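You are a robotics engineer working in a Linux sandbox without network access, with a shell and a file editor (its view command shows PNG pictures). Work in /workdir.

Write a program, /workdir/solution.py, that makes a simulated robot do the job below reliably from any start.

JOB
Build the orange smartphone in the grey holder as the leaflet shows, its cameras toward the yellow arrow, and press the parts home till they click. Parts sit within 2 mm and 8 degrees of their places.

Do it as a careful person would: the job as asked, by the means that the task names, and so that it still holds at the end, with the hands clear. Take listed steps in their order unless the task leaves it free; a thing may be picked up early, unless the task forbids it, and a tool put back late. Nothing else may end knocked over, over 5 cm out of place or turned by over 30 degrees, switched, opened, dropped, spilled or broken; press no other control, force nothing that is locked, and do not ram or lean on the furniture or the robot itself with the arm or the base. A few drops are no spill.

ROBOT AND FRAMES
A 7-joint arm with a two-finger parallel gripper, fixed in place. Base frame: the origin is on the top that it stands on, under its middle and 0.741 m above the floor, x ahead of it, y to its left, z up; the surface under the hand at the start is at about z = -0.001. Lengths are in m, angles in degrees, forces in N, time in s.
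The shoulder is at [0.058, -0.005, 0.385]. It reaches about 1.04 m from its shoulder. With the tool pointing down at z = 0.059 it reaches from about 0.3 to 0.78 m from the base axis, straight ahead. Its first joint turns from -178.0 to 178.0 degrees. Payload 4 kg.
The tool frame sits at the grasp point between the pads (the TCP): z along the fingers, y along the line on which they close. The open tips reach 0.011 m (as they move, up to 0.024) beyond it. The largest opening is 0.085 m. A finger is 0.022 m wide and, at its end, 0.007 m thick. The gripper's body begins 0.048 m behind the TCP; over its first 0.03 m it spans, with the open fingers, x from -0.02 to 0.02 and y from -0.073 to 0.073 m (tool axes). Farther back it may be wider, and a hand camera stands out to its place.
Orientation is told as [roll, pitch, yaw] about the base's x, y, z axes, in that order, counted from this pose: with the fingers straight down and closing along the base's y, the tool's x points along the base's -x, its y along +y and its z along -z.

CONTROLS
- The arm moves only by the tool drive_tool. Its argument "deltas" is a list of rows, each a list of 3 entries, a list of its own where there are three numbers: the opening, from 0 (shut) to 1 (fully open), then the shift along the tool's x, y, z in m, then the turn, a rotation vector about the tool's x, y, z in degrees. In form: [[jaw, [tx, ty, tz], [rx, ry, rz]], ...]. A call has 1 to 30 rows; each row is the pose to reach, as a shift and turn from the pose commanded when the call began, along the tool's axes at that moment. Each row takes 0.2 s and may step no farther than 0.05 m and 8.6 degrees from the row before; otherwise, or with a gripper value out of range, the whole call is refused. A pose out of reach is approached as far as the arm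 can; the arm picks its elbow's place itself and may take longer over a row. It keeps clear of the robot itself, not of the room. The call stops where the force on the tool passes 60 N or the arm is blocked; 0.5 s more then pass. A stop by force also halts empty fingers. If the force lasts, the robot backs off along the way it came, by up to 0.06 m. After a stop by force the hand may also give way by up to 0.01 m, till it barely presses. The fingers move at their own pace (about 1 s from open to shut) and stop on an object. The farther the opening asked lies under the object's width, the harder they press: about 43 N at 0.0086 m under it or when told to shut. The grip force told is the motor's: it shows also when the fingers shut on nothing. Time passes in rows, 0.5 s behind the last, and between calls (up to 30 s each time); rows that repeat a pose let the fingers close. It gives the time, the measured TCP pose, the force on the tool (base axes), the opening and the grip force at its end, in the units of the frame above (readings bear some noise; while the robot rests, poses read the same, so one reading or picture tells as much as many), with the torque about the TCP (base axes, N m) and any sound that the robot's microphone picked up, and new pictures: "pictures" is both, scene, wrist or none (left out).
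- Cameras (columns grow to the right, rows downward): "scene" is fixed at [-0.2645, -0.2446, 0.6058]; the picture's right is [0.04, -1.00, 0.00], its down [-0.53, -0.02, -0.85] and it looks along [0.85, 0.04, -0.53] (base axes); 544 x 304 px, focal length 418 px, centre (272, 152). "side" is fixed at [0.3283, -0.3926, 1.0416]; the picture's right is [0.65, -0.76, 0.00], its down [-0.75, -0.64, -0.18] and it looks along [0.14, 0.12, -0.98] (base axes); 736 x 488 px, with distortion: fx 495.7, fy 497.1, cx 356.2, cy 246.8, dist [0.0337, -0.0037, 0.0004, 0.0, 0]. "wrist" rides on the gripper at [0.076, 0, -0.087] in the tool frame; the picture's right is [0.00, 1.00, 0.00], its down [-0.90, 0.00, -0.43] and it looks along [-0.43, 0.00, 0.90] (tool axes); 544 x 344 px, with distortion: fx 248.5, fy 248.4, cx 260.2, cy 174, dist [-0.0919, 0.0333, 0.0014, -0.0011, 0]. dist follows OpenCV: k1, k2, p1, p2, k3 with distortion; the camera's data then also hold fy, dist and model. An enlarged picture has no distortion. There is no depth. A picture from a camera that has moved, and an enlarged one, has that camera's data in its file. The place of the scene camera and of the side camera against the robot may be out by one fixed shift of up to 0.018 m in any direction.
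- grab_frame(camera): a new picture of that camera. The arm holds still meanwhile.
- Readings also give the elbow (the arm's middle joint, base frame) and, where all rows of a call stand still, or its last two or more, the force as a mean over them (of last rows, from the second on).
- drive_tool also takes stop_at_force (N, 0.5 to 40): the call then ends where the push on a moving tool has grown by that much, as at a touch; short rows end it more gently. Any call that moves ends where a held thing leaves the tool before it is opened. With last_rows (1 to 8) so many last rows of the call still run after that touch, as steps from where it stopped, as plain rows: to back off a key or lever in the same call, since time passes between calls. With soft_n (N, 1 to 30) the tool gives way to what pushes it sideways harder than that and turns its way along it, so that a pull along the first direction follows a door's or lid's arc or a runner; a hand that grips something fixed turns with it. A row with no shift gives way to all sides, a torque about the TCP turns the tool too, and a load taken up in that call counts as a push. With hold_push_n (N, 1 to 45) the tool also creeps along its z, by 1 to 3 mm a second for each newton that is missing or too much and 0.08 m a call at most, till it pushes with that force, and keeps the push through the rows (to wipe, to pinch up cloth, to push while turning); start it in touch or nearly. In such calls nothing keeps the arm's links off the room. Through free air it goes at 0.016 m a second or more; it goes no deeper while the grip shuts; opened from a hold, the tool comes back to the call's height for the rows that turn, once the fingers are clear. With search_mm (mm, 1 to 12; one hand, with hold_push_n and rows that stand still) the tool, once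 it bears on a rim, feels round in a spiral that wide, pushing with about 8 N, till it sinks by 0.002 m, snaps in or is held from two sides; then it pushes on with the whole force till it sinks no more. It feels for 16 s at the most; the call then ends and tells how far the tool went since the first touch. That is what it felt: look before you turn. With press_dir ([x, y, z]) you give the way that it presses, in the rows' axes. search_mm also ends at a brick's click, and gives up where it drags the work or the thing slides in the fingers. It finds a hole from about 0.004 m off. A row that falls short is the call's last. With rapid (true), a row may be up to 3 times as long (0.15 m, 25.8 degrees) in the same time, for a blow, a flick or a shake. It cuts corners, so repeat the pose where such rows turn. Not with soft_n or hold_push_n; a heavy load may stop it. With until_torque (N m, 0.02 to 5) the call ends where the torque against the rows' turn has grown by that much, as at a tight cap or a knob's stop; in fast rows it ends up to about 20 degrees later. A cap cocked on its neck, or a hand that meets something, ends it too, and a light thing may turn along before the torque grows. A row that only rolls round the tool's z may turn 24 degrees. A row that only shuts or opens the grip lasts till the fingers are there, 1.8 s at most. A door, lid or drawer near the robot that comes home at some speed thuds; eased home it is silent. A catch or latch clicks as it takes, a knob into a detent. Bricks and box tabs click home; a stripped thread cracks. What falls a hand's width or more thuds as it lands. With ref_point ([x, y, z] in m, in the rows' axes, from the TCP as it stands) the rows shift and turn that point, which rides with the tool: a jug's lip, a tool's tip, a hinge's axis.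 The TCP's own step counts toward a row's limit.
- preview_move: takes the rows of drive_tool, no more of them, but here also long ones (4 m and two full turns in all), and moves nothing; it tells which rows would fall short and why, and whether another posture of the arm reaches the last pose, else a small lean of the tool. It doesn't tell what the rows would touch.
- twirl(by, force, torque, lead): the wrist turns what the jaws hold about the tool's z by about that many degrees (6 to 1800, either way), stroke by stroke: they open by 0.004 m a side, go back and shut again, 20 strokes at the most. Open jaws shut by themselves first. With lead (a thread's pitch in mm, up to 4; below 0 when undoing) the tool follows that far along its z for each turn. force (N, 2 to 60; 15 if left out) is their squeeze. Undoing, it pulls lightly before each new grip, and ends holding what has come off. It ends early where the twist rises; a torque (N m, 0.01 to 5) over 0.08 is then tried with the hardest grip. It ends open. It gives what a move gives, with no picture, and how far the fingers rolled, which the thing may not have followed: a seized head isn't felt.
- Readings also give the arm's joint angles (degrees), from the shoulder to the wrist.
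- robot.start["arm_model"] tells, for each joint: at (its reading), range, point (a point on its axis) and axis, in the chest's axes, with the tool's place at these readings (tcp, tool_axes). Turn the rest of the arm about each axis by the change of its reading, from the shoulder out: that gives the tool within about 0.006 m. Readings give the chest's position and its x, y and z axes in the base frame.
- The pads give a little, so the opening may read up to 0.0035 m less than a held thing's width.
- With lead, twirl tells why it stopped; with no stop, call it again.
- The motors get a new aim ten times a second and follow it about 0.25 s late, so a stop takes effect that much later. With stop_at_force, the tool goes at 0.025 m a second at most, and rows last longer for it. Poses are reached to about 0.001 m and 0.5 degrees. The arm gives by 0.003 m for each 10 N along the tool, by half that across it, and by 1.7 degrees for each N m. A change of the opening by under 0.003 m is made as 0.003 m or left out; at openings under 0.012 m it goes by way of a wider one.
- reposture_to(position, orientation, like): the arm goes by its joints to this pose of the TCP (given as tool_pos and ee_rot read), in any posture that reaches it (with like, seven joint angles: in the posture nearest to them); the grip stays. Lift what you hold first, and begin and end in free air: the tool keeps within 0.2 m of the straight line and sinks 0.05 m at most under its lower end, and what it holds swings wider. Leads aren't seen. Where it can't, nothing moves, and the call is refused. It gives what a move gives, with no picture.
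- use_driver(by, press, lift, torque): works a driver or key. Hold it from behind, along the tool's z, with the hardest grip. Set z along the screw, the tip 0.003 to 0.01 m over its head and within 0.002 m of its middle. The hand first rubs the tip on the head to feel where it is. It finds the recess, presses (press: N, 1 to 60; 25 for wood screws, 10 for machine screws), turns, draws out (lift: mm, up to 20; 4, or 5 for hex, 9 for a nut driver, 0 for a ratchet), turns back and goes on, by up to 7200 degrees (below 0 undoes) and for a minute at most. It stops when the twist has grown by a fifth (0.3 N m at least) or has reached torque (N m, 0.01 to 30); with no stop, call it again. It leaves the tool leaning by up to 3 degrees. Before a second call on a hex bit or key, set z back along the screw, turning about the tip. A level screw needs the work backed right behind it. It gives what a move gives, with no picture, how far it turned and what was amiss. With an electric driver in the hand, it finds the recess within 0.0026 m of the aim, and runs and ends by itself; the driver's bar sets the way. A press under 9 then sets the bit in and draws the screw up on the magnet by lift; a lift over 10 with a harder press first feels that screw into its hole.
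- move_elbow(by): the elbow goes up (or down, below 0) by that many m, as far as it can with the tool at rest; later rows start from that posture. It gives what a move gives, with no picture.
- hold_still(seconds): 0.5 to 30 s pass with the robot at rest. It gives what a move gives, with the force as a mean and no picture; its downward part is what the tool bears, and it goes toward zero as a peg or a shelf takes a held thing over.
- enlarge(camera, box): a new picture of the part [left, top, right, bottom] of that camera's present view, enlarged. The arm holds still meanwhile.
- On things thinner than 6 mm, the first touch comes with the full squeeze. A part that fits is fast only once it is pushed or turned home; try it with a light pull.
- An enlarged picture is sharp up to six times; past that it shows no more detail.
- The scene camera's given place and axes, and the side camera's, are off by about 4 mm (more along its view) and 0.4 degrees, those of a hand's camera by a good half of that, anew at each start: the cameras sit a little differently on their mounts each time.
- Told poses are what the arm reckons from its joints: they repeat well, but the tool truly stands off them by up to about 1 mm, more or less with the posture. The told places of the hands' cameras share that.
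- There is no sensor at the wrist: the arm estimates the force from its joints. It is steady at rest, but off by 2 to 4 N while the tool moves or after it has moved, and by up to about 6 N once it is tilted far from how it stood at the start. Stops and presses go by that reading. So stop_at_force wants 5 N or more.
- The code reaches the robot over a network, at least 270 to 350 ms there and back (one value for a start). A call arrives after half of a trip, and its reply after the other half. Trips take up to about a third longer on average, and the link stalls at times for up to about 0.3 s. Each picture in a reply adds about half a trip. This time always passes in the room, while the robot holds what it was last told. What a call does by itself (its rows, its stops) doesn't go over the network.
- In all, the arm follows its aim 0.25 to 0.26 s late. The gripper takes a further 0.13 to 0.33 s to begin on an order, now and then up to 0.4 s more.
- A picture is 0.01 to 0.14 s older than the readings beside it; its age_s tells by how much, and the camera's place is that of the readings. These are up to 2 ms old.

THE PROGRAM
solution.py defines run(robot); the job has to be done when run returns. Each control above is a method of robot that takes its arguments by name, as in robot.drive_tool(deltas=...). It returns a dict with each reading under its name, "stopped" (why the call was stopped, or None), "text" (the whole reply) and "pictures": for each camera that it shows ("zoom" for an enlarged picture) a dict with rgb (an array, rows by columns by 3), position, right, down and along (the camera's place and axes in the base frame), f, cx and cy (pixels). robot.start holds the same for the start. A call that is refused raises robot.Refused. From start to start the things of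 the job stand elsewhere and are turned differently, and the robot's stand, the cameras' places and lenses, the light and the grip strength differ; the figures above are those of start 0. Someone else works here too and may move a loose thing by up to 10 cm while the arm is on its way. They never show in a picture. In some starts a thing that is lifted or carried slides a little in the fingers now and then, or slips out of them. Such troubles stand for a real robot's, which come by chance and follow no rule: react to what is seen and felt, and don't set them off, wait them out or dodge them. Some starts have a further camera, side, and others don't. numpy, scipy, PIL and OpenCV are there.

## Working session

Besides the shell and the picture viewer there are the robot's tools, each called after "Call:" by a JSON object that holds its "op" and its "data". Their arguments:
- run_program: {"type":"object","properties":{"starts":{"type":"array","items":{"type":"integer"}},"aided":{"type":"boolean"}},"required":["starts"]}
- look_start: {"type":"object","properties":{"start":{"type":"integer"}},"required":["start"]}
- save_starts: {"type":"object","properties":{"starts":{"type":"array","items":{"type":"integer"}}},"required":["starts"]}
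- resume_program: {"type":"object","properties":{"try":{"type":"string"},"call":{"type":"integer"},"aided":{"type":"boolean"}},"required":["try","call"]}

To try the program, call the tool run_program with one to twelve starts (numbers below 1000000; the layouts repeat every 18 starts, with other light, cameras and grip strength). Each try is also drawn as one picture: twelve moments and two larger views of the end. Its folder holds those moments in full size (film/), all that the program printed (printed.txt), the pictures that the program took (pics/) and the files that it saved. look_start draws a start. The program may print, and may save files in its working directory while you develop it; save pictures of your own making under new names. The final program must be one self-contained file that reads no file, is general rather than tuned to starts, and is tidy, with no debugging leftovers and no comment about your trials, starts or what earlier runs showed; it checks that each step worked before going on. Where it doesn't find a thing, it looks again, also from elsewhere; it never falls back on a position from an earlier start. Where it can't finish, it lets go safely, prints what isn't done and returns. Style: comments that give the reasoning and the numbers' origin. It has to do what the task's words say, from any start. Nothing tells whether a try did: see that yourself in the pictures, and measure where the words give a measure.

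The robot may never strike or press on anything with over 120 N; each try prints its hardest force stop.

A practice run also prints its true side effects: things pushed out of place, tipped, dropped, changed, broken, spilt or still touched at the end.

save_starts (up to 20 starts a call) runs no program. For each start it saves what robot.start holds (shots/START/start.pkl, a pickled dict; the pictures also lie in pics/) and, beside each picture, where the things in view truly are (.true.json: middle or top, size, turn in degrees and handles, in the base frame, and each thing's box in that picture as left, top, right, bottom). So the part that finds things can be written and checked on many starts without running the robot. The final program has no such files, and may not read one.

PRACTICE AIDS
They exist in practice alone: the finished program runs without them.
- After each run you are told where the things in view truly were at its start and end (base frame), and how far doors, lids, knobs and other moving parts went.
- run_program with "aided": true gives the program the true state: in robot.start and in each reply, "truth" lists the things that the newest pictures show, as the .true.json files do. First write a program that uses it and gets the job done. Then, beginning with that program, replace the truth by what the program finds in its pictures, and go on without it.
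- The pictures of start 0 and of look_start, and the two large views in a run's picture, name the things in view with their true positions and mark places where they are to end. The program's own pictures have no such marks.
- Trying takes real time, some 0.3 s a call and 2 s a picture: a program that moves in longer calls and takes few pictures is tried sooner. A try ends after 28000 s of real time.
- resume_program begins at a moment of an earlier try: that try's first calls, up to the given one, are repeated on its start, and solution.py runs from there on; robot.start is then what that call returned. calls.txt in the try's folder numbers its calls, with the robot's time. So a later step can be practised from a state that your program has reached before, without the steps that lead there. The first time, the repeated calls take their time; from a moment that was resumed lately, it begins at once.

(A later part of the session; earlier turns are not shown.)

```bash
cd /workdir; cat src/6_job.py
```

```text
# ------------------------------------------------------------------- the job

PLAY = 2.5  # between a part and each open pad
BITE = 4.2  # with less of a part's side between them, the chamfered tips tend to ride up over it
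SQUEEZE = 9.0  # an opening so far under a part's width gives the full grip
LEANS = sorted([*range(-20, 20, 4), *range(20, 61, 5)], key=abs)  # the camera is on the high side above 0
OVER = (65, -57)  # the utmost leans at which the hand's body, and its camera, still clear the table


class Grip:
    """A way to hold a part.

    The pads close along the y axis of `origin`, a pose in the part's axes. The hand is shifted along
    the pads and leant about that axis. The tips' lowest corner is `foot` above the origin.
    """

    def __init__(self, width, origin, shift, lean, foot, side=BITE):
        self.width, self.origin, self.shift, self.lean, self.side = width, origin, shift, lean, side
        angle, tip = np.radians(abs(lean)) + 1e-9, fingertip(width)
        # Leaning pads meet the part only on either side of their low corner; that stretch is centred.
        ahead, behind = min((side - foot) / np.tan(angle), 2 * PAD * np.cos(angle)), (side - foot) * np.tan(angle)
        middle = np.sign(lean) * (PAD * np.cos(angle) + (behind - ahead) / 2)
        self.T = origin @ pose((shift - middle, 0, foot + PAD * np.sin(angle)), (0, lean, 0)) @ DOWN @ level(z=-tip)
        # The fingers' outline as (distance from the pad, height above the tip), from gripping to open.
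        play, half = PLAY * (width > 0), PAD + 0.8 * (abs(lean) < 15)
        outline = [(0.5, 0.9), (1.4, 0), (2.6, 0), (3.8, 0)] + [
            (u + play, h) for u, h in ((3.8, 0), (5.4, 1.6), (7, 3.2), (11, 10), (13, 14), (17, 21))]
        self.points = carry(self.T, [(x, s * (width / 2 + u), tip - h) for u, h in outline for s in (1, -1)
                                     for x in np.linspace(-half, half, 12)])

    def bite(self, edge):
        """How deep between the pads some 3 mm of an edge lie; its points are 1 mm apart."""
        x, _, z = carry(inv(self.T), edge).T
        inside = (PAD - abs(x)) * (1 if abs(self.lean) > 30 else 9)  # a pad that leans far bites with its side
        return np.sort(np.minimum(fingertip(self.width) - z, inside + 1.4 * (inside > 0)))[-4]


def handles(shape, face, T):
    """The four ways to grip a face of a shape that lies at T, each for a hand that stands as upright as it can.

    Yields the grip's origin, the width, the length, the height, and points along the top edge.
    """
    for yaw in (0, 90, 180, 270):
        length, width = (face.h, face.w) if yaw % 180 else (face.w, face.h)
        middle, top = level(face.x, face.y, 0, yaw), min(face.z + 0.3 + shape.legs * bool(yaw % 180), shape.height)
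        righted = pose(turn=(0, np.degrees(np.arctan2(*(T @ middle)[2, [0, 2]])), 0))
        x, _, z = carry(inv(righted), [(u * length / 2, 0, v) for u in (-1, 1) for v in (0, top)]).T
        straight = max(length / 2 - face.r, 1.5)
        edge = carry(middle, [(u, 0, top) for u in np.linspace(-straight, straight, int(2 * straight) + 1)])
        yield middle @ righted @ pose((x.mean(), 0, z.min())), width, length, np.ptp(z), edge


@dataclass
class Hold:
    """A part in the hand, and what is to become of it."""
    part: Model
    grip: Grip
    release: float  # the hand's lean if the part is laid aside
    direct: bool = False  # whether it can go straight to its seat
    T: np.ndarray = None  # its pose in the tool's axes
    taken: np.ndarray = None  # the same before it was lifted


class Job:
    def __init__(self, robot):
        self.arm = Arm(robot)
        self.bench = Bench(robot, self.arm)
        self.at = self.bench.at
        self.hold = None
        self.built, self.clicked = [], []  # the steps that are done, and those of them that a catch holds
        self.tried = []  # the hand's poses in the latest grips, as long as they fail
        self.dazzled = []  # the hand's poses in which the camera did not make out what it held
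        self.tosses = itertools.cycle((-48, -53, -43, -57))  # a small part that is turned over drops and may bounce back

    def seat(self, step):
        return self.at[step.base] @ step.seat

    def travel(self, goal):
        self.arm.travel(goal, self.bench.table + CARRY)

    def above(self, T):
        return raised(T, max(self.bench.table + CARRY - T[2, 3], 12))

    def reaches(self, T):
        """Whether the arm gets to a pose and above it, short of the wrist's stops at 175 and 117 degrees."""
        arm, above = self.arm, self.above(T)
        return min(arm.leeway(T), arm.leeway(above)) > 4 and abs(arm.twist(T)) < 168 and arm.bend(above) < 105

    def feel(self, T, doubt):
        """Touches down with the shut fingers on a surface within `doubt` of the tips' pose T; returns its height."""
        arm = self.arm
        arm.jaw = 0
        self.travel(raised(T @ DOWN, fingertip(0) + doubt + 2))
        if not arm.touch(2 * doubt + 8):
            raise Trouble("there is nothing under the fingers")
        return arm.T[2, 3] - fingertip(0)

    def prepare(self):
        """Finds the work, the true place of the hand's camera, and the holder's height."""
        arm, bench = self.arm, self.bench
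        bench.find_holder()
        bench.survey([FRAME])
        if FRAME not in self.at:
            bench.search(FRAME)
        # The shut fingers stand out against the frame, and show where the camera sits on the hand.
        self.travel(arm.within_reach(arm.upright(*self.at[FRAME][:2, 3], bench.table + CARRY)))
        sides = np.array([[0, 0, 1, PAD], [1, 0, 0, 0], [0, 1, 0, 3.6], [0, 0, 0, 1.0]])
        view = arm.look(carry(arm.T @ sides, FINGERS.corners(8)))
        view.boxes = []
        sightings = spot(view, FINGERS, arm.T @ sides, 8, 0, (4, 4, 4, 0.01, 0.01, 0.01))
        if not sightings:
            raise Trouble("the camera does not make out the fingers")
        # The seam between the pads narrows with the grip's strength, so colours count for more than edges here.
        fingers = max(sightings, key=lambda s: s.score * likeness(view, FINGERS, s.T) ** 4)
        arm.mount = pose(sides[:3, 3] - (inv(arm.T) @ fingers.T)[:3, 3]) @ arm.mount
        # The fingers are too small to tell the camera's distance well. The frame tells it, once it is touched.
        bench.examine(FRAME)
        height = self.feel(level(*carry(self.at[FRAME], (0, 0, FLOOR)), yaw_of(arm.T)), 4) - FLOOR
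        arm.rise(12)
        bench.examine(FRAME)
        ray = sides[:3, 3] - arm.mount[:3, 3]
        arm.mount = pose(ray / ray[2] * (self.at[FRAME][2, 3] - height)) @ arm.mount
        bench.table = self.feel(arm.upright(*carry(self.at[HOLDER], (0, 0, BED))) @ DOWN, 12) - BED
        self.at[HOLDER][2, 3] = bench.table
        arm.move(arm.within_reach(raised(arm.T, 110) @ level(-30)))
        sightings = spot(arm.look(), HOLDER, self.at[HOLDER], 20, 10, FLAT)
        if not sightings or sightings[0].score < 0.4:
            raise Trouble("the holder is not where it seemed")
        self.at[HOLDER] = flattened(sightings[0].T)
        bench.survey([step.part for step in STEPS[1:]])

    def grips(self, part, leans):
        """The ways to take a part as it lies, each with the first of `leans` that works, and their costs."""
        arm, bench, T, shape = self.arm, self.bench, self.at[part], self.bench.shape(part)
        ground = carry(T, shape.corners())[:, 2].min()
        on_stand = ground > bench.table + MAT + 2.5 and bench.vacant(T[:3, 3], 0, *(set(self.at) - {HOLDER}))
        # Off its stand the port board is too thin for the tips, and is taken by the sides of its socket.
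        face = shape.faces[1 if shape is PORT_BOARD and not on_stand and tilt_of(T) < 8 else 0]
        for origin, width, length, side, edge in handles(shape, face, T):
            if tilt_of(T @ origin) > 40 or face is PORT_BOARD.faces[1] and width != face.w:
                continue
            within = max(length / 2 - face.r - PAD, PAD - length / 2, 5.5)
            shifts = {s * shift for shift in (0, within / 2, within, length / 2 - face.r + PAD - 4.5) for s in (1, -1)}
            for shift, foot in itertools.product(shifts, {np.clip(side - BITE, -1.7, limit) for limit in (0.3, side)}):
                for lean in leans if width < OPEN - 10 else ():
                    grip = Grip(width, origin, shift, lean, foot, side)
                    hand, points = T @ grip.T, carry(T, grip.points)
                    if lean and foot > 0.3 or not self.reaches(hand):
                        continue
                    lift = max(bench.overlap(points, part), ground - STAND * on_stand - points[:, 2].min(),
                               (shape.height_at(grip.points) - grip.points[:, 2]).max(), 0)
                    bite, doubts = grip.bite(edge - lift * T[2, :3]), bench.doubts(hand)
                    if bite > 1.6 and doubts < 7 and bench.overlap(carry(hand, HULL), part) - lift < -2:
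                        failed = sum(apart(hand, P) < 15 and abs(wrap(yaw_of(inv(hand) @ P), 180)) < 20 for P in self.tried)
                        flimsy = (part.legs or part is PORT_BOARD) and width < length  # by the long edges of a thin plate
                        yield grip, (0.3 * abs(shift) / within + 2 * (abs(shift) > within) + abs(shift) / 40
                                     + abs(lean - leans[0]) / 8 + tilt_of(T @ origin) / 6 + 0.3 * (foot > 0.3)
                                     + 3 * max(BITE - bite, 0) + lift / 10 + 0.4 * doubts + 2 * failed + 2 * flimsy
                                     + 4 * bench.hidden(part, self.above(hand))
                                     + min(abs(arm.twist(hand) - arm.twist(arm.T)), 90) / 200)
                        break

    def plan(self, step):
        """The best way to take a part, or None if it is out of reach as it lies."""
        arm, bench, part, options = self.arm, self.bench, step.part, []
        T, shape = self.at[part], bench.shape(part)
        there = raised(self.seat(step), max(step.release - 0.15, 1.8))
        for grip, cost in self.grips(part, LEANS):
            flat = np.degrees(np.arctan2(grip.T[2, 0], -grip.T[2, 2]))
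            if tilt_of(T) > 50:  # it is tipped far enough to topple, from the pads' lower corner
                options.append((cost + np.sign(flat) * (grip.shift / 5 - 1), Hold(part, grip, np.clip(flat, -52, 55))))
            options.append((cost + 14, Hold(part, grip, np.clip(flat, -25, max(grip.lean, 25)))))
            if shape is part and tilt_of(T) < 0.5 and abs(grip.lean) <= 12 and self.reaches(there @ grip.T):
                drop = max(bench.overlap(carry(there, grip.points), part), 0)
                swing = abs(arm.twist(there @ grip.T) - arm.twist(T @ grip.T))
                hidden = inv(grip.T)[0, 3] < 1 - PAD  # from the camera, behind the fingers
                hidden += sum(apart(there, P) < 50 and norm(turn_of(inv(P) @ there @ grip.T)) < 20 for P in self.dazzled) / 3
                options.append((cost + 1.5 * drop + 0.4 * bench.doubts(there @ grip.T) + swing / 600 + 3 * hidden,
                                Hold(part, grip, grip.lean, direct=True)))
        # A part on its face is taken by a hand that leans one way, and let go leaning the other way.
        # That brings it only a little past the vertical, so it is turned end over end, and topples best if slender.
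        for grip, cost in self.grips(part, OVER[:1]) if shape is part.overturned[0] else ():
            if bench.roomy(T @ grip.T, part):
                stout = part.height / part.size.prod() * grip.width
                options.append((cost - grip.shift / 5 + 15 * stout - 6 + abs(arm.twist(T @ grip.T)) / 60,
                                Hold(part, grip, OVER[1])))
        return min(options, key=lambda option: option[0])[1] if options else None

    def swing(self, part):
        """Turns a far part toward the robot, so that a leaning hand can take it by its sides.

        Its near end is drawn in or, if something lies in the way of that, its far end is pushed out.
        """
        arm, bench, T, ways = self.arm, self.bench, flattened(self.at[part]), []
        if part.size[0] > part.size[1]:
            T = T @ level(yaw=90)
        width, length = sorted(part.size)
        for outward in (False, True):
            toward = np.sign(carry(inv(T), arm.shoulder)) * (-1) ** outward
            start = level(*carry(T, toward * (-width / 2 - 18 - 12 * outward, 0.4 * length, 0)))
            swept = carry(T, toward * [(width / 2 + u * length, v * length, 0)
                                       for u in (0.1, 0.2, 0.3) for v in (0.1, 0.3, 0.5)])
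            # Going outward, the tips' end faces push; they have to be steep, or they slide over the part.
            poses = (start @ Grip(0, level(yaw=arm.heading(start @ DOWN)), 0, lean, 16, 16).T
                     for lean in LEANS if lean >= 40 or not outward)
            push = pose(T[:3, 0] * toward[0] * (16 + 0.3 * length))
            ways += [(0.2 * outward - bench.bare(swept, part).mean(), P, push) for P in poses
                     if self.reaches(raised(P, -16)) and self.reaches(push @ raised(P, -16))][:1]
        bench.lose(part, T)
        if not ways:
            bench.mirages.append((part, T))
            return
        _, goal, push = min(ways, key=lambda way: way[0])
        arm.jaw = 0
        self.travel(goal)
        arm.touch(26)
        arm.rise(4.5)  # the first 2.5 mm only unload the joints
        arm.drive(line(arm.T, push @ arm.T, 4), stop_at_force=12)
        arm.move(self.above(arm.T))

    def drag_out(self, part):
        """Drags a part that the fingers cannot get round to the most open ground near it."""
        arm, bench, T, shape = self.arm, self.bench, self.at[part], self.bench.shape(part)
        corners = carry(T, shape.corners(-2))
        foot = level(*corners.mean(0)[:2], corners[:, 2].min() + 1.2)
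        corners[:, 2] = foot[2, 3]
        around = lattice(foot, 6, (part.size.max() / 2 + 12) / 6).reshape(-1, 3)
        self.tried, ways = [], []
        bench.mirages.append((part, T))
        self.put_finger_on(part, raised(foot, np.ptp(carry(T, shape.corners())[:, 2]) - 1.2 - part.height),
                           turns=15, aside=PAD + shape.size.min() / 2 - 1.5)
        for yaw in range(0, 360, 15):
            for shift in carry(level(yaw=yaw), [(far, 0, 0) for far in range(10, 121, 5)]):
                crowding = (bench.depths(around + shift, part) > 0).mean()
                blocked = (bench.depths(corners + shift, part) > 0).mean()
                ways.append((crowding + blocked + norm(shift) / 500 + (arm.leeway(pose(shift) @ arm.T) < 10), *shift))
                if blocked > 0.3:
                    break
        shift, start = pose(min(ways)[1:]), raised(arm.T, -1.5)
        bench.lose(part, shift @ T)
        arm.drive([start, start] + line(start, shift @ start, 5), rest=1, stop_at_force=12)
        arm.rise(20)
< truncated lines 243-354 >
...elf.reaches(hand) and self.bench.roomy(hand, None) for hand in hands)

    def lay_aside(self):
        """Lays the held part on bare table, where the hand can take it again as it likes."""
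        arm, bench, hold, part = self.arm, self.bench, self.hold, self.hold.part
        turning = hold.release == OVER[1]
        hand = pose(turn=(0, next(self.tosses) if turning and part.size.max() < 30 else hold.release, 0)) @ DOWN
        corners = carry(hand @ hold.T, bench.shape(part).corners())
        body = np.vstack([carry(inv(hold.grip.T), hold.grip.points), HULL + (0, 0, 3)])
        extent = np.ptp(corners, axis=0)
        # It topples from its lowest edge, and then takes up more room on that side.
        fall = np.hypot(extent[0], extent[2]) - extent[0]
        way = np.sign(corners[:, 0].mean() - corners[corners[:, 2].argmin(), 0])
        hand = level(*-corners.mean(0)[:2] - (way * fall / 2, 0), -min(*corners[:, 2], *carry(hand, body)[:, 2])) @ hand
        half = (extent + (fall, 0, 0)) / 2 + (12 if part.size.max() > 80 else 22)
        footprint = lattice(np.eye(4), 7, 1 / 7).reshape(-1, 3) * half
        still_overturned = bench.shape(part) is part.overturned[0] and not turning

        def fits(place):
            return (self.reaches(place @ hand) and bench.bare(carry(place, footprint)).all()
                    and (-26 < hold.release < 46 or bench.roomy(place @ hand, None))
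                    and (not still_overturned or self.can_turn_over(place)))

        points = carry(self.at[HOLDER], [(x, y, 0) for x in range(-300, 401, 15) for y in range(-300, 141, 15)])
        places = [arm.upright(*point, twist) @ DOWN for point in points[bench.bare(points)]
                  if arm.leeway(raised(arm.upright(*point), 25)) > 25 for twist in range(-125, 126, 25)]
        places.sort(key=lambda place: apart(place, arm.T) + 2 * abs(arm.twist(place @ DOWN) - arm.twist(arm.T)))
        places = list(itertools.islice(filter(fits, places), 40))
        if not places:
            raise Trouble(f"there is no room to lay the {part.name} down")
        place = min(places, key=lambda place: bench.doubts(place @ hand))
        arm.travel(raised(place @ hand, 14), bench.table + CARRY + fall)
        arm.touch(14 if turning else 24)  # the camera is not to touch
        rolled = arm.opening < hold.grip.width - 2
        self.let_go()
        if rolled or abs(hold.release - hold.grip.lean) > 40 or tilt_of(self.at[part]) > 5:
            bench.note(part, part, place)  # it has toppled, and how is left to the next look
            bench.fallen.add(part)

    def locate(self, base, view):
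        """Measures the thing that a part goes onto. What is built on it helps, though each part may sit a little off."""
        if base is HOLDER:  # which is screwed down
            return
        base = FRAME if base is MAIN_BOARD else base  # too little of the board shows beside a shield
        on_it = [step for step in STEPS if step.part in self.at and step.base in (base, MAIN_BOARD) and step.part is not base]
        things = [base] + [step.part for step in on_it if step in self.built and base is FRAME]
        views = [view.behind([step.part.box(self.at[step.part], 0.6) for step in on_it if step.part is not thing])
                 for thing in things]
        seats = [inv(self.at[base]) @ self.at[thing] for thing in things]

        def measure(guess):
            def sights(x):
                moves = [level(dx, dy, 0, yaw) for dx, dy, yaw in x.reshape(-1, 3)]
                return [(view, thing, guess @ moves[0] @ seat @ move)
                        for view, thing, seat, move in zip(views, things, seats, [np.eye(4)] + moves[1:])]

            x, shares = adjust(sights, [1, 1, 1] + [0.12, 0.12, 0.6] * (len(things) - 1), reaches([view], guess, 1.2))
            return sum(np.square(shares)), sights(x)[0][2]

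        # The frame has 1.5 mm of play in the holder, and a fit may stick on the wrong one of two near edges.
        score, T = max((measure(self.at[base] @ level(*shift)) for shift in ((0, 0), (1, 1), (1, -1), (-1, 1), (-1, -1))),
                       key=lambda result: result[0] * 0.8 ** apart(result[1], self.at[base]))
        if score < 0.1:
            raise Trouble(f"the {base.name} is not where it was")
        self.at[base] = T
        for step in self.built:
            if step.part not in (base, FRAME):
                self.at[step.part] = self.seat(step)

    def place(self, step):
        arm, hold, part = self.arm, self.hold, step.part

        def aim():
            there = raised(self.seat(step), step.hover)
            fingers = carry(there @ inv(hold.T) @ inv(hold.grip.T), hold.grip.points)
            return raised(there, max(self.bench.overlap(fingers, part) + 0.35, 0))

        hidden = part is COVER  # it hides the frame, which is therefore measured from beside it
        self.travel(arm.within_reach(raised(aim(), 7) @ inv(hold.T) @ level(0, 75 * hidden, -20 * hidden)))
        if hidden:
            view = arm.look(carry(self.at[step.base], step.base.corners(3)))
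            self.locate(step.base, view.behind([part.box(arm.T @ hold.T, 1)]))
            arm.move(raised(aim(), 7) @ inv(hold.T))
        for k in range(10):
            view = arm.look(carry(aim(), part.corners(24)))
            self.check_hold(view)
            if not hidden:
                self.locate(step.base, view.behind([part.box(arm.T @ hold.T, 1)]))
            # The seats leave 0.3 mm all round, and the bevels a little more.
            miss = abs(carry(inv(aim()) @ arm.T @ hold.T, part.corners()) - part.corners()).max(0)
            if arm.bears() or k and miss[:2].max() < 0.22 + 0.02 * k and miss[2] < 0.6 + 0.1 * k:
                break
            goal, corners = aim() @ inv(hold.T), carry(hold.T, part.corners())
            arm.jog(goal, corners, (0.13, 0.13, 0.35), lift=4.5)
            arm.settle(goal, corners, (0.3, 0.3, 0.35), lift=4.5)
        if step.hover > step.release + 2:
            arm.touch(step.hover - step.release)
        self.let_go()

    def look_down_on(self, thing, T):
        """A picture from almost straight above; the larger the thing, the farther up and aside the fingers go."""
        arm, size = self.arm, thing.size.max()
        arm.jaw = 0
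        over = level(*T[:2, 3], self.bench.table + CARRY + 0.55 * max(size - 25, 0), yaw_of(arm.T)) @ DOWN
        if tilt_of(arm.T) > 15 or abs(arm.twist(over)) > 165 or apart(arm.T, over) > 150:
            over = arm.upright(*over[:3, 3], np.clip(arm.twist(arm.T), -120, 120))
        self.travel(arm.within_reach(over @ level(-45)))
        return arm.look(carry(T, thing.corners(max(20 - size / 8, 5))))

    def inspect(self, step):
        """Measures a part near its seat; returns how far its middle, and its worst corner, are from their places."""
        part, seat = step.part, self.seat(step)
        self.at[part] = seat
        for again in (False, True):
            view = self.bench.examine(part) if again else self.look_down_on(part, seat)
            sightings = spot(view, part, raised(seat, max(step.proud, 0.5)), 10, 25, FLAT)
            if sightings and sightings[0].score > (SURE if again else LIKELY):
                break
        else:
            self.bench.fallen.add(part)
            raise Trouble(f"the {part.name} does not lie flat at its seat")
        self.bench.note(part, part, flattened(sightings[0].T))
        if part is not COVER:
            self.locate(step.base, view)
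        miss = inv(self.seat(step)) @ self.at[part]
        return norm(miss[:2, 3]), abs(carry(miss, part.corners()) - part.corners())[:, :2].max()

    def put_finger_on(self, part, T, turns=90, aside=7.0):
        """Touches a part that lies at about T, at most `aside` from its middle; returns how much higher it truly lies."""
        arm, top = self.arm, FLOOR if part is FRAME else part.height
        grips = [Grip(0, level(yaw=yaw), shift, 0, top) for yaw in range(0, 360, turns)
                 for shift in np.linspace(-aside, aside, 2 * int(aside / 3) + 1)]
        grip = min(grips, key=lambda g: (
            100 * (not self.reaches(T @ g.T)) + 5 * max(self.bench.overlap(carry(T, g.points), part) + 1.9, 0)
            + abs(g.shift) / 20 + abs(arm.twist(T @ g.T) - arm.twist(arm.T)) / 200))
        return self.feel(raised(T @ grip.T @ DOWN, -fingertip(0)), 3) - T[2, 3] - top

    def nudge(self, step, wiggle):
        """Drags a part to its seat under a fingertip, which bears on it with about 4 N more than a touch."""
        arm, T = self.arm, self.at[step.part]
        self.put_finger_on(step.part, T)
        seat, start = self.seat(step), raised(arm.T, -1.5)
        end = raised(seat, T[2, 3] - seat[2, 3]) @ inv(T) @ start
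        circle = [level(0.9 * np.cos(t), 0.9 * np.sin(t)) @ end for t in np.repeat(np.linspace(0, 2 * np.pi, 7), 2)]
        arm.drive([start, start] + line(start, end, 0.7, 2)[:22] + [end], rest=1)
        if wiggle:
            arm.drive(circle + [end])
        arm.rise(12)

    def press(self, step, clicks):
        """Presses a part with the shut fingers; returns whether it is home. `clicks` were heard before its own."""
        arm, part, seat = self.arm, step.part, self.seat(step)
        proud = self.put_finger_on(part, raised(seat, 1.4)) + 1.4
        start, sent, clicked = arm.T, np.zeros(3), False
        if part is FRAME and abs(proud) < 1:
            self.at[FRAME][2, 3] = seat[2, 3] + proud
        # A catch needs up to 45 N, and clicks half way in, so one more step follows. A loose part is only made sure of.
        with contextlib.suppress(Trouble):  # the robot's force limit may end the press early
            while not clicked and arm.force[2] < (52 if step.proud else 12) and sent[2] > -38:
                clicked = arm.clicks > clicks
                # The joints give so that the tips drift sideways as they press; each step takes that back.
                move = np.append(start[:2, 3] - arm.T[:2, 3] + arm.force[:2] / 8, -3 if arm.force[2] < 40 else -2)
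                arm.drive([pose(move) @ arm.T], rest=1)
                sent += move
        relieved = pose(-sent) @ arm.T
        arm.drive(line(arm.T, relieved, 8) + [raised(relieved, 8)])
        return arm.clicks > clicks or proud < 0.6

    def seat_part(self, step):
        """Gets a part that lies at its seat home."""
        arm, clicks, play, misses = self.arm, self.arm.clicks, 1.0 * (step.part is FRAME), []
        while True:
            middle, corner = self.inspect(step)
            if (arm.clicks > clicks or middle < 0.8 + play and corner < 1.0 + play) and self.press(step, clicks):
                break
            if len(misses) > 3 or len(misses) > 1 and middle > max(1.5, 0.8 * misses[-2]):
                self.bench.fallen.add(step.part)
                raise Trouble(f"the {step.part.name} does not go home as it lies")
            self.nudge(step, wiggle=bool(misses) or middle < 0.8)
            misses.append(middle)
        self.built.append(step)
        if arm.clicks > clicks:
            self.clicked.append(step)
            self.at[step.part] = self.seat(step)

    def audit(self):
        """Parts without a catch may have been jolted out of their pockets; any that look so are seated again."""
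        def score(step, view):
            seat = self.seat(step)
            return max([s.score for s in spot(view, step.part, seat, 3, 6, FLAT) if apart(s.T, seat) < 1.2], default=0)

        view = self.look_down_on(FRAME, self.at[FRAME])
        self.locate(FRAME, view)
        loose = [step for step in STEPS[:0:-1]
                 if step in self.built and step not in self.clicked and not self.bench.covered(step.part)]
        # A part that leans on its pocket's wall may look right from above, so before the cover goes on all are felt.
        if any(step not in self.built for step in STEPS if COVER not in (step.part, step.base)):
            # In the wide picture an empty pocket may pass for a steel part.
            loose = [step for step in loose if score(step, view) < 0.85
                     and score(step, self.arm.look(carry(self.seat(step), step.part.corners(16)))) < LIKELY]
        for step in loose:
            self.built.remove(step)
            self.seat_part(step)

    def lies_at_seat(self, step):
        miss = inv(self.seat(step)) @ self.at[step.part]
        return norm(miss[:2, 3]) < 9 and abs(yaw_of(miss)) < 25 and step.part not in self.bench.fallen

    def fit_part(self, step):
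        if step.part not in self.at:
            self.bench.search(step.part)
        if not self.lies_at_seat(step):
            self.pick(step)
            if not self.hold.direct:
                self.lay_aside()
                return
            self.place(step)
        self.seat_part(step)
        if step.base in (FRAME, MAIN_BOARD) and step.part is not COVER:
            self.audit()

    def recover(self):
        """Gets the hand empty and clear after a step that went wrong."""
        arm, hold = self.arm, self.hold
        if hold and hold.part in self.at:
            self.hold = None
            arm.grip(hold.grip.width + 2 * PLAY)
        elif hold and not arm.holds():
            self.hold = None
            self.bench.lose(hold.part, arm.T @ hold.T)
        arm.move(arm.within_reach(self.above(arm.T)))
        if self.hold:
            self.lay_aside()

    def attempt(self, action, *arguments):
        """Returns whether an action went through; if not, the hand is left clear for the next one."""
        try:
            if self.hold:
                self.recover()
            action(*arguments)
            return True
        except Trouble as trouble:
            print(trouble)
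        with contextlib.suppress(Trouble):
            self.recover()
        return False

    def build(self):
        if not any(self.attempt(self.prepare) for _ in range(3)):
            raise Trouble("the work could not be made out")
        tries = dict.fromkeys(STEPS, 0)
        while len(self.built) < len(STEPS):
            step = next(step for step in STEPS if step not in self.built)
            tries[step] += 1
            if tries[step] > 30:  # each go at turning a part over may take three
                raise Trouble(f"the {step.part.name} does not go in")
            self.attempt(self.fit_part, step)

    def withdraw(self):
        """Sets down whatever is still in the hand, and takes the hand away."""
        arm = self.arm
        if self.hold:
            arm.touch(arm.T[2, 3] - self.bench.table)
            self.let_go()
        arm.move(arm.within_reach(raised(arm.T, max(200 - arm.T[2, 3], 0))))


def run(robot):
    job = Job(robot)
    for stage in (job.build, job.withdraw):
        try:
            stage()
        except Trouble as trouble:
            print(f"Stopping: {trouble}.")
    missing = [step.part.name for step in STEPS if step not in job.built]
    print(f"Not fitted: {', '.join(missing)}." if missing else "The phone is built.")
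```

```bash
cd /workdir; sed -n 240,358p src/6_job.py
```

```text
        bench.lose(part, shift @ T)
        arm.drive([start, start] + line(start, shift @ start, 5), rest=1, stop_at_force=12)
        arm.rise(20)

    def approach(self, step):
        """Goes above a part until a look from there confirms the way to take it; returns that way and the view."""
        arm, bench, part, view = self.arm, self.bench, step.part, None
        others = [other.part for other in STEPS if other not in self.built and other is not step]
        if len(self.tried) == 2 and others:  # one of them may have been moved into the fingers' way
            bench.survey(others)
        for k in range(10):
            if part not in self.at:
                bench.search(part)
            hold = self.plan(step)
            if hold is None and norm(arm.wrist(arm.upright(*self.at[part][:3, 3]))) > arm.spans[1] - 30:
                self.swing(part)
                continue
            if view and (hold is None or len(self.tried) > 2):
                self.drag_out(part)
                view = None
                continue
            hands = [self.at[part] @ hold.grip.T] if hold else [
                arm.upright(*self.at[part][:3, 3], twist) for twist in (0, -75, 75, -150, 150)]
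            goal = min(map(self.above, hands), key=lambda hand: bench.hidden(part, hand))
            if hold and view and arm.is_at(goal, 16):
                return hold, view
            arm.jaw = min(hold.grip.width + 30, OPEN) if hold else OPEN  # out of the camera's way
            self.travel(goal)
            T, shape = self.at[part], bench.shape(part)
            view = bench.examine(part)
            if tilt_of(T) < 1 < tilt_of(self.at[part]):  # what it leans on may be a mat that has shifted
                bench.oversee(T[:3, 3])
                continue
            moved = abs(carry(inv(T) @ self.at[part], shape.corners()) - shape.corners()).max()
            if hold and k > 1 and bench.shape(part) is shape and moved < k + 1:  # two ways may be equally good
                return hold, view
        raise Trouble(f"there is no way to take the {part.name}")

    def pick(self, step):
        arm, bench, part = self.arm, self.bench, step.part
        hold, view = self.approach(step)
        T, shape, grip = self.at[part], bench.shape(part), hold.grip
        points = carry(T, grip.points)
        ground = points[:, 2].min() + bench.overlap(points, part)
        start = raised(T @ grip.T, max(ground - points[:, 2].min(), 0) + 4)
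        arm.jaw = grip.width + 2 * PLAY
        arm.follow(line(arm.T, raised(start, grip.side + 4)) + [raised(start, grip.side + 2), raised(start, grip.side - 1), start])
        # The camera is vague about heights, so the open fingers feel for the ground, unless another part is there.
        felt = bench.vacant(points, 0, part, HOLDER).all() and arm.touch(STAND + 14)
        if felt:
            tips = carry(arm.T, [(x, y * (arm.opening / 2 + 2.6), fingertip(arm.opening))
                                 for x in (-PAD, PAD) for y in (-1, 1)])[:, 2]
            ground = min(tips.mean(), tips.min() + 0.2)
        stand = ground + STAND - part.legs * (shape is part)  # legs hang over a stand
        under_tips = max(shape.height_at(grip.points).max(), 0)
        small, sink = part.size.max() < 30, 0
        # The heights that it may lie at, each with a bias: a small part that has never been moved is on its stand.
        heights = [(ground - under_tips, 0), (stand, -4 * (small and part not in bench.stands)),
                   (T[2, 3] + bench.overlap(carry(T, shape.corners(-1)[::2]), part), 2 + 4 * (len(self.tried) % 2))]
        height, _ = min(heights, key=lambda h: abs(h[0] - T[2, 3]) + h[1])
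        if tilt_of(T) < 0.5 and abs(height - T[2, 3]) < (2.5 if shape is part and not small else 6):
            T = self.at[part] = flattened(fit(shape, [view], view.slide(T, height), FLAT)[0])
            if height == stand:
                half = np.append(part.size * (0.3, 0.4) + 0.4, 0)  # a stand is 0.6 by 0.8 of its part
                bench.stands.setdefault(part, (raised(T, ground + STAND - height), -half, half))
        else:  # its pose is too uncertain: it is laid flat first; a small part is also taken as low down as may be
            hold.direct, sink = False, 8 if small else 0.8
        lift = ground - carry(T, grip.points)[:, 2].min() + 0.1
        arm.settle(raised(T @ grip.T, max(lift, -sink)), carry(inv(grip.T), shape.corners()), (0.45, 0.45, 0.25))
        hold.T = hold.taken = inv(arm.T) @ T
        self.hold = hold
        self.tried.append(arm.T)
        arm.grip(grip.width + 1.5)
        # Tips that bear on the ground ride up less readily over a thin disc, or over the port's rounded socket.
        if under_tips or felt and lift > -0.3 and not part.folds and height != stand and grip.lean < 30:
            arm.rise(-4)
        arm.grip(grip.width - SQUEEZE)
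        if abs(arm.opening - grip.width + 0.3) > 1.4:
            raise Trouble(f"the fingers missed the {part.name}")
        if hold.direct:
            self.check_hold(arm.look(carry(T, part.corners(24))), lifted=False)
            hold.taken = hold.T
        arm.drive([raised(arm.T, 2), raised(arm.T, 5)] + line(raised(arm.T, 5), self.above(arm.T), 10))
        del self.at[part], self.tried[:]

    def check_hold(self, view, lifted=True):
        """Measures how the part sits in the hand. The pads centre it, but not along their width."""
        arm, hold = self.arm, self.hold
        planned = inv(hold.grip.T)
        guess = arm.T @ planned @ flattened(hold.grip.T @ hold.taken)
        for sighting in spot(view, hold.part, guess, 5, 3, HELD):
            T = sighting.T
            # In one picture a slide down the pads looks like a shift along them, but a carried part slides down.
            if lifted and apart(T, guess) > 0.4:
                lower = (fit(hold.part, [view], view.slide(T, T[2, 3] - by), HELD)[0] for by in np.arange(0, 3.5, 0.2))
                T = min(lower, key=lambda P: apart(P, guess))
            T = inv(arm.T) @ T
            if sighting.score > 0.3 and abs(T[1, 3] - planned[1, 3]) < 1 and arm.opening > hold.grip.width - 2:
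                hold.T = T
                return
        self.dazzled.append(arm.T)
        raise Trouble(f"the {hold.part.name} does not sit in the fingers")

    def let_go(self):
        arm, hold = self.arm, self.hold
        self.at[hold.part], self.hold = arm.T @ hold.T, None
        arm.grip(hold.grip.width + 2 * PLAY - 1)
        # A part that is tipped topples toward the hand, which therefore backs off along the fingers.
        back = hold.grip.side + 9 + hold.part.size.max() / 2 * (tilt_of(arm.T) > 45)
        arm.drive(line(arm.T, arm.T @ level(z=-back) if tilt_of(arm.T) > 45 else raised(arm.T, back), 10))

    def can_turn_over(self, T):
        """Whether a hand that leans all the way could take something from about T."""
        hands = (T @ Grip(0, np.eye(4), shift, OVER[0], 0).T for shift in (-10, 10))
        return all(self.reaches(hand) and self.bench.roomy(hand, None) for hand in hands)

    def lay_aside(self):
        """Lays the held part on bare table, where the hand can take it again as it likes."""
        arm, bench, hold, part = self.arm, self.bench, self.hold, self.hold.part
```

```bash
cd /workdir; cat src/5_bench.py
```

```text
# ----------------------------------------------------------------- the bench

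MAT, STAND = 3.8, 7.0  # a mat's thickness, and the height of the stands that carry the parts on it
SURVEY = 310.0  # the TCP's height for looking round, above the leaflets
CARRY = 72.0  # the TCP's height above the table on the way, clear of the finished phone
LIKELY, SURE = 0.45, 0.7  # the least score of a thing that is partly hidden, and the most that another thing gets
TILE = 130.0  # so much of the table shows the smallest part well enough in one picture
CELL, REACH = 1.5, 800  # the size of a cell in the map of the table, and how many there are to each side
FLAT = (2, 2, 0.01, 0.1, 0.1, 5)  # how far off the pose of a level thing at a known height may be
HELD = (2, 2, 0.01, 0.5, 0.5, 2)  # the same for a part between the pads
AFAR = (4, 4, 1.5, 0.1, 0.1, 5)  # the same for a level thing seen from high up, whose size tells little of its height
LEVEL = (4, 4, 4, 0.1, 0.1, 5)  # the same for a level thing seen from close by
FREE = (6, 6, 6, 8, 8, 5)  # the same for a thing that lies anyhow
# Points on the outside of the hand and its camera, and of the wrist behind them, in the tool's axes.
HULL = np.array([(93, 0, -93), (80, 25, -85), (80, -25, -85), (-51, 0, -78), (45, 0, -150), (-45, 0, -150)]
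                + [(0, side * y, z) for side in (1, -1) for y, z in ((45, -20), (70, -55), (45, -150))])
WRIST = np.array([(0, y, z) for y in (-55, 55) for z in (-230, -310, -390)])
# What a wide view shows at a pixel: bare table; one of the kit's mats; either; either, or anything that they surround.
BARE, MATS, FLOORING, LOW = range(4)


def floor_masks(view):
    """The table has little red in its colour, and the mats have still less."""
    tint, table = hue(cv2.blur(view.rgb, (3, 3)))[0], hue(TABLE)[0]
    table = np.median(np.vstack([tint[norm(tint - table, axis=2) < 0.11], table]), axis=0)
    bare = (norm(tint - table, axis=2) < 0.11).astype(np.uint8)
    plain = cv2.morphologyEx(bare | (tint[..., 0] < table[0]), cv2.MORPH_OPEN, np.ones((5, 5)))
    # A loose part may have a mat's colour, but it covers less than 900 pixels.
    _, patches, stats, _ = cv2.connectedComponentsWithStats(cv2.morphologyEx(plain & ~bare, cv2.MORPH_OPEN, np.ones((5, 5))))
    mats = ((patches > 0) & (stats[patches, cv2.CC_STAT_AREA] > 900)).astype(np.uint8)
    mats, flooring = (cv2.morphologyEx(mask, cv2.MORPH_CLOSE, np.ones((19, 19))) for mask in (mats, plain))
    return cv2.medianBlur(bare, 3), binary_fill_holes(mats & ~bare), flooring, binary_fill_holes(plain)


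class Bench:
    """Finds things, and keeps track of where they are and where there is room."""

    def __init__(self, robot, arm):
        self.robot, self.arm = robot, arm
        self.at = {}  # the latest pose of each thing whose place is known
        self.last = {}  # where each lost part was last
        self.fallen = set()  # the parts that may not be face up
        self.shapes = {}  # the shape that each part shows
        self.stands = {}  # boxes round the stands that parts were taken from
        self.mirages = []  # (part, pose) where a closer look did not find it
        self.overviews = []  # (wide view, its masks)
        self.table = 0.0
        self.mats = np.zeros((2 * REACH + 1,) * 2)  # a map of the table; positive where the latest views show a mat

    def shape(self, part):
        return self.shapes.get(part, part)

    def note(self, part, shape, T):
        """The kit is laid out the way round that it goes in, so of like turns the one nearest to the holder's is taken."""
        if shape.folds:
            askew = yaw_of(T) - yaw_of(self.at[HOLDER])
            turn = wrap(askew, 360 / shape.folds) - askew
        elif tilt_of(T) > 10:  # a round part that leans is to be taken across its level diameter
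            turn = np.degrees(np.arctan2(T[2, 1], T[2, 0]))
        else:  # and a level one square to the stands near it, or the fingers might take its own stand along
            nearest = min((box[0] for box in self.fixtures()), key=lambda P: apart(P, T))
            turn = (yaw_of(nearest) - yaw_of(T)) * (shape is part)
        self.at[part], self.shapes[part] = T @ level(yaw=turn), shape

    def lose(self, part, T):
        self.at.pop(part, None)
        self.last[part] = T

    def find_holder(self):
        """The fixed cameras suggest where the holder is and the hand's camera confirms it."""
        def suggestions():
            for camera in sorted(set(self.robot.start["pictures"]) - {"wrist"}):
                view = View(self.robot.grab_frame(camera=camera)["pictures"][camera])
                yield from (s.T for s in spot(view, HOLDER, level(450, 0, self.table), 850)[:2] if s.score > 0.3)
            for bearing, distance in itertools.product((0, -40, 40, -80, 80), (400, 650)):
                yield level(yaw=bearing) @ level(distance, 0, self.table)

        for guess in suggestions():
            view = self.oversee(guess[:3, 3])
            for sighting in spot(view, HOLDER, guess, 250, spread=(5, 5, 10, 0.1, 0.1, 5)):
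                # Nothing but the arrow tells its two ends apart.
                ways = [flattened(sighting.T) @ level(yaw=yaw) for yaw in (0, 180)]
                arrows = [likeness(view, ARROW, T @ level(y=HOLDER.faces[-1].y)) for T in ways]
                if sighting.score > 0.5 and max(arrows) > min(arrows) + 0.15:
                    self.at[HOLDER], self.table = ways[np.argmax(arrows)], sighting.T[2, 3]
                    return
        raise Trouble("the holder is not in sight")

    def oversee(self, point):
        """Takes a wide view from high above a point, or from as near to that as the arm gets."""
        arm = self.arm
        out = point[:2] - arm.shoulder[:2]
        place = arm.shoulder[:2] + out * np.clip(norm(out), 300, 670) / norm(out)
        arm.jaw = 0
        arm.travel(arm.upright(*place, SURVEY, np.copysign(90, arm.joints[6])), SURVEY)
        view = arm.look()
        self.chart(view)
        return view

    def chart(self, view):
        masks = floor_masks(view)
        self.overviews.append((view, masks))
        (column, row), n = (view.T[:2, 3] / CELL).astype(int), 220
        points = lattice(level(column * CELL, row * CELL), n, CELL, self.table + MAT / 2)
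        votes = cv2.remap(2.0 * masks[MATS] - 1, view.pixels(points).astype(np.float32), None, cv2.INTER_LINEAR)
        window = self.mats[REACH + row - n:REACH + row + n + 1, REACH + column - n:REACH + column + n + 1]
        window += 0.6 * view.shows(points) * (votes - window)

    def tiles(self, near, half):
        """Enlarged pictures of the table round the holder, outward from `near`, each with the pose of its middle."""
        tiles = carry(self.at[HOLDER], [(x * TILE, y * TILE, 0) for x in range(-3, 4) for y in (-2, -1, 0, 1)])
        tiles = [near] + [t for t in tiles if norm(t[:2] - near[:2]) > 30]
        while tiles:
            # The hand stays where it is for as long as that gives a good view of some tile.
            offsets = abs(carry(inv(self.arm.T), tiles))
            handy = (offsets[:, 0] < 55) & (offsets[:, 1] < 210) & (self.arm.T[2, 3] > SURVEY - 10)
            k = np.argmin(norm(tiles - near, axis=1) - 1000 * handy)
            tile = tiles.pop(k)
            if not handy[k]:
                try:
                    self.oversee(tile)
                except Trouble as trouble:
                    print(f"{trouble}; looking elsewhere")
                    continue
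            middle = level(*tile[:2], self.table + 6, yaw_of(self.arm.T))
            yield self.arm.look(carry(middle, [(x, y, 0) for x in (-half, half) for y in (-half, half)])), middle

    def survey(self, parts):
        """Looks over the table until each of the parts has been seen clearly."""
        best = dict.fromkeys(sorted(parts, key=lambda part: -part.size.prod()), LIKELY)
        half = TILE / 2 + 20 + 0.7 * min(part.size.max() for part in parts)
        for view, middle in self.tiles(self.at[HOLDER][:3, 3], half):
            for sighting in (s for part in best if best[part] < SURE for s in spot(view, part, middle, half + 15, spread=AFAR)):
                part, z = sighting.shape, np.clip(sighting.T[2, 3], self.table, self.table + MAT + STAND)
                T = view.slide(flattened(sighting.T), z)
                # Screws, pockets and chips look like small parts, and these like each other.
                unsure = [p for p in parts if best[p] < SURE or p.size.max() < 30]
                if not self.may_lie_at(T, LOW) or part.size.max() < 30 and not self.vacant(T[:3, 3], 0, *unsure):
                    continue
                rivals = [p for p in parts if p is part or p in self.at and apart(self.at[p], T) < 6]
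                score, bar = sighting.seen_in(view), max(best[p] for p in rivals)
                if score < max(bar - 0.1, 0.3) or bar > 0.85:
                    continue
                close = self.arm.look(carry(T, part.corners(16)))
                score = max([s.seen_in(close) for s in spot(close, part, T, 5, 8, AFAR)], default=0)
                if score > bar:
                    for rival in rivals:
                        best[rival] = LIKELY
                        self.at.pop(rival, None)
                    best[part] = score
                    self.note(part, part, T)
            if min(best.values()) >= SURE:
                return

    def may_lie_at(self, T, layer):
        """Rules out the pictures on the leaflets, and with FLOORING also other people's things."""
        return self.seen_against(T[None, :3, 3], layer).max() > 0 or apart(T, self.at[HOLDER]) < 100

    def credit(self, part, shape, T):
        """How far a sighting is to be believed, going by where it is."""
        def alike(face):
            return norm(hue(face.colour)[0] - hue(shape.faces[0].colour)[0]) < 0.4

        # The top of another thing may look like the part; any patch of like colour may look like its plain back.
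        patches = [(P @ level(face.x, face.y), face.w * face.h) for thing, P in self.at.items()
                   if thing is not part and apart(T, P) < 100 and (thing in (HOLDER, FRAME) or not self.covered(thing))
                   for face in (thing.faces[:1] if shape is part and thing is not HOLDER else thing.faces) if alike(face)]
        if shape is not part:
            patches += [(P @ level(*np.add(low, high) / 2), np.subtract(high, low)[:2].prod()) for P, low, high in self.fixtures()]
        twin = any(apart(T, P) < 5 and 0.35 < area / shape.size.prod() < 2 for P, area in patches)
        twin |= shape is not part and not self.vacant(T[:3, 3], 0, part, FRAME, *(
            thing for thing in self.at if thing.faces[0].colour != shape.faces[0].colour))
        misled = sum(p is part and apart(T, P) < 5 for p, P in self.mirages)
        return self.may_lie_at(T, LOW if shape is part else FLOORING) * 0.55 ** twin * 0.85 ** misled

    def search(self, part):
        """Finds a lost part, however it lies. What might be it is enlarged and read, outward from where it was."""
        near, half = self.last.get(part, self.at[HOLDER]), TILE / 2 + 12 + 0.7 * part.size.max()
        best, read = Sighting(0.4, None, None), []
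        self.fallen.add(part)
        for k, (view, middle) in enumerate(self.tiles(near[:3, 3], half)):
            on_holder = apart(middle, self.at[HOLDER]) < half + 60
            hints = [s.T for z in (0, BED)[:1 + on_holder] for shape in [part] + part.overturned
                     for s in spot(view, shape, raised(middle, z), half + 15, spread=AFAR)
                     if s.score > (0.25 if shape is part else 0.45) and self.credit(part, shape, self.land(view, s.T)) > 0.6]
            hints += [T for T in blobs(view, part, middle, half) if apart(T, self.at[HOLDER]) > 30
                      and self.credit(part, part.overturned[0], self.land(view, T)) > 0.6 and self.vacant(T[:3, 3], 2, HOLDER)]
            for T in [flattened(near)] * (k == 0) + [self.land(view, T) for T in hints]:
                if best.score < 0.65 and not any(apart(T, P) < 6 for P in read):
                    read.append(T)
                    close = self.arm.look(carry(T, part.corners(16)))
                    for sighting in self.readings(part, close, T, 6 + part.size.max() / 8):
                        P = self.land(close, flattened(sighting.T))
                        score = sighting.score * self.credit(part, sighting.shape, P) * (1 - apart(P, near) / 2000)
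                        if score > best.score:
                            best = Sighting(score, P, sighting.shape)
            if best.score > (0.65 if k < 4 else 0.55):
                break
        if best.T is None:
            raise Trouble(f"the {part.name} is not in sight")
        self.note(part, part, best.T)  # how it lies is left to a closer look
        if best.shape is part and best.score > SURE:
            self.fallen.discard(part)

    def land(self, view, T):
        """Moves a pose along the line of sight onto whatever is known to be there."""
        ray = np.array([view.slide(T, self.table + z) for z in np.arange(36.5, -1, -1)])
        return ray[np.argmax(self.depths(ray[:, :3, 3], None) > 0)]

    def readings(self, part, view, T, radius):
        """How a part may lie within `radius` of T, going by one picture; the likeliest way comes first."""
        low = flattened(self.land(view, T))
        heights = {3 * round(z / 3) for z in (T[2, 3], low[2, 3], self.table + MAT + STAND)}
        flat = [view.slide(flattened(T), z) for z in heights]
        leaning = [raised(low, 4) @ level(yaw=yaw) @ pose(turn=(0, tilt, 0)) for yaw in range(0, 360, 45)
                   for tilt in (20, 40, 58) if np.sin(np.radians(tilt)) * part.size.min() < BED]
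        found = []
        # A plain shape also fits the outline of the part face up, so it has to fit much better.
        ways = [([part], flat + [T] * int(tilt_of(T) > 3), FREE, 1), ([part], leaning, FREE, 0.9),
                (part.overturned[:1], flat, FREE, 0.8), (part.overturned[1:], flat, LEVEL, 0.78)]
        for shapes, guesses, spread, weight in ways if part in self.fallen else ways[:2]:
            if not any(s.score > SURE and s.shape is part for s in found):
                found += [Sighting(s.score * weight, s.T, shape) for shape in shapes for guess in guesses
                          for s in spot(view, shape, guess, radius, spread=spread)[:1]
                          if shape is not part or part not in self.fallen or shows_face(view, part, s.T)]
        return sorted((s for s in found if s.score > LIKELY), key=lambda s: -s.score)

    def examine(self, part):
        """Measures a loose part from close by, however it lies and whatever it lies on; returns the view."""
        arm, T = self.arm, self.at[part]

        def look_from_above(aside):
            here = arm.T
            ahead = 45 - np.clip(carry(inv(here), T[:3, 3])[0], 0, 45)
            arm.move(arm.within_reach(pose(flattened(here)[:3, :2] @ (ahead, aside)) @ here))
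            second = arm.look(carry(T, part.corners(16)))
            arm.move(here)
            return second

        self.lose(part, T)
        view = arm.look(carry(T, part.corners(16)))
        found = self.readings(part, view, T, 16)
        if not found:  # a lamp may be mirrored in it
            view = look_from_above(50)
            found = self.readings(part, view, T, 16)
        if not found:
            self.mirages.append((part, T))
            raise Trouble(f"the {part.name} is not where it was")
        T, shape = found[0].T, found[0].shape
        if shape is part and tilt_of(T) > 10 and part.size.max() < 30:
            # In one picture a small thing's tilt looks like its mirror image; a second picture tells them apart.
            views = [view, look_from_above(-35)]
            T = max((fit(part, views, s.T, FREE, 2) for s in found[:8] if s.shape is part), key=lambda f: f[1])[0]
        if shape is not part:  # a bare outline tells little of the distance
            T = flattened(fit(shape, [view], self.land(view, flattened(T)), FLAT, 2)[0])
        # The tilt of a small thing is uncertain: it counts only if it lifts a corner noticeably.
        elif np.ptp(carry(T, shape.corners())[::2, 2]) < 1.5 or tilt_of(T) < 1.5:
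            T = flattened(fit(shape, [view], flattened(T), LEVEL)[0])
            T = view.slide(T, max(T[2, 3], self.table))
            self.fallen.discard(part)
        if shape in part.overturned[1:]:
            T, shape = on_side(view, part, shape, T), part
        self.note(part, shape, T)
        return view

    def fixtures(self):
        return [(self.at[HOLDER], low, high) for low, high in HOLDER_BOXES] + list(self.stands.values())

    def covered(self, part):
        return self.overlap(carry(self.at[part], [(0, 0, part.height)]), part) > 0

    def hidden(self, part, T):
        """The share of a part's corners that other things hide from the camera of a hand at T."""
        top = carry(self.at[part], self.shape(part).corners(-1)[1::2])
        rays = top + np.linspace(0.02, 0.16, 8)[:, None, None] * ((T @ self.arm.mount)[:3, 3] - top)
        return (self.depths(rays.reshape(-1, 3), part).reshape(-1, 4).max(0) > 0).mean()

    def on_mat(self, points):
        column, row = np.clip(points[:, :2] / CELL + REACH + 0.5, 0, 2 * REACH).astype(int).T
        return self.mats[row, column] > 0

    def depths(self, points, but):
        """How far each point would have to rise to be clear of the table, the mats and all things but one."""
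        depths = self.table + MAT * self.on_mat(points) - points[:, 2]
        boxes = self.fixtures() + [self.shape(thing).box(T, 0.3) for thing, T in self.at.items() if thing not in (HOLDER, but)]
        span = norm(np.ptp(points, axis=0)) + 110
        for T, low, high in boxes:
            if norm(T[:2, 3] - points[0, :2]) < span:
                q = carry(inv(T), points)
                over = ((q[:, :2] > low[:2]) & (q[:, :2] < high[:2])).all(1) & (tilt_of(T) < 50 or q[:, 2] > low[2])
                sunk = T is self.at.get(FRAME) and np.max([face.depth(q[over]) for face in FRAME.faces[2:]], 0) > 1
                depths[over] = np.maximum(depths[over], high[2] - (RIM - FLOOR) * sunk - q[over, 2])
        return depths

    def overlap(self, points, but):
        return self.depths(points, but).max()

    def vacant(self, points, margin, *but):
        """Whether points, seen from above, are `margin` clear of all known things but some."""
        return np.all([(abs(carry(inv(flattened(T)), points)[..., :2]) > self.shape(thing).size / 2 + margin).any(-1)
                       for thing, T in self.at.items() if thing not in but], 0)

    def seen_against(self, points, layer):
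        """For each wide view, 1 where it shows a point against that layer, -1 against anything else, 0 if not at all."""
        votes = []
        for view, masks in self.overviews:
            column, row = np.moveaxis(np.clip(view.pixels(points), 0, view.shape - 1).round().astype(int), -1, 0)
            votes.append(view.shows(points) * (2 * masks[layer][row, column].astype(int) - 1))
        return np.array(votes)

    def bare(self, points, but=None):
        return (self.seen_against(points, BARE).sum(0) > 0) & ~self.on_mat(points) & self.vacant(points, 3, but)

    def doubts(self, T):
        """How many points of the hand would be where the camera has not seen through to the table."""
        return (self.seen_against(carry(T, HULL), LOW).max(0) < 1).sum()

    def roomy(self, T, but):
        """Whether a hand that leans far has only low things under it, and only flooring where it comes close."""
        points = carry(T, np.vstack([HULL, WRIST]))
        below, heights = points * (1, 1, 0) + (0, 0, self.table), points[:, 2] - self.table
        return (((self.seen_against(below, LOW).max(0) > 0) | (heights > 280))
                & ((self.seen_against(below, FLOORING).max(0) > 0) | (heights > 50))
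                & (self.bare(below, but) | (heights > MAT + STAND + 10))).all()
```

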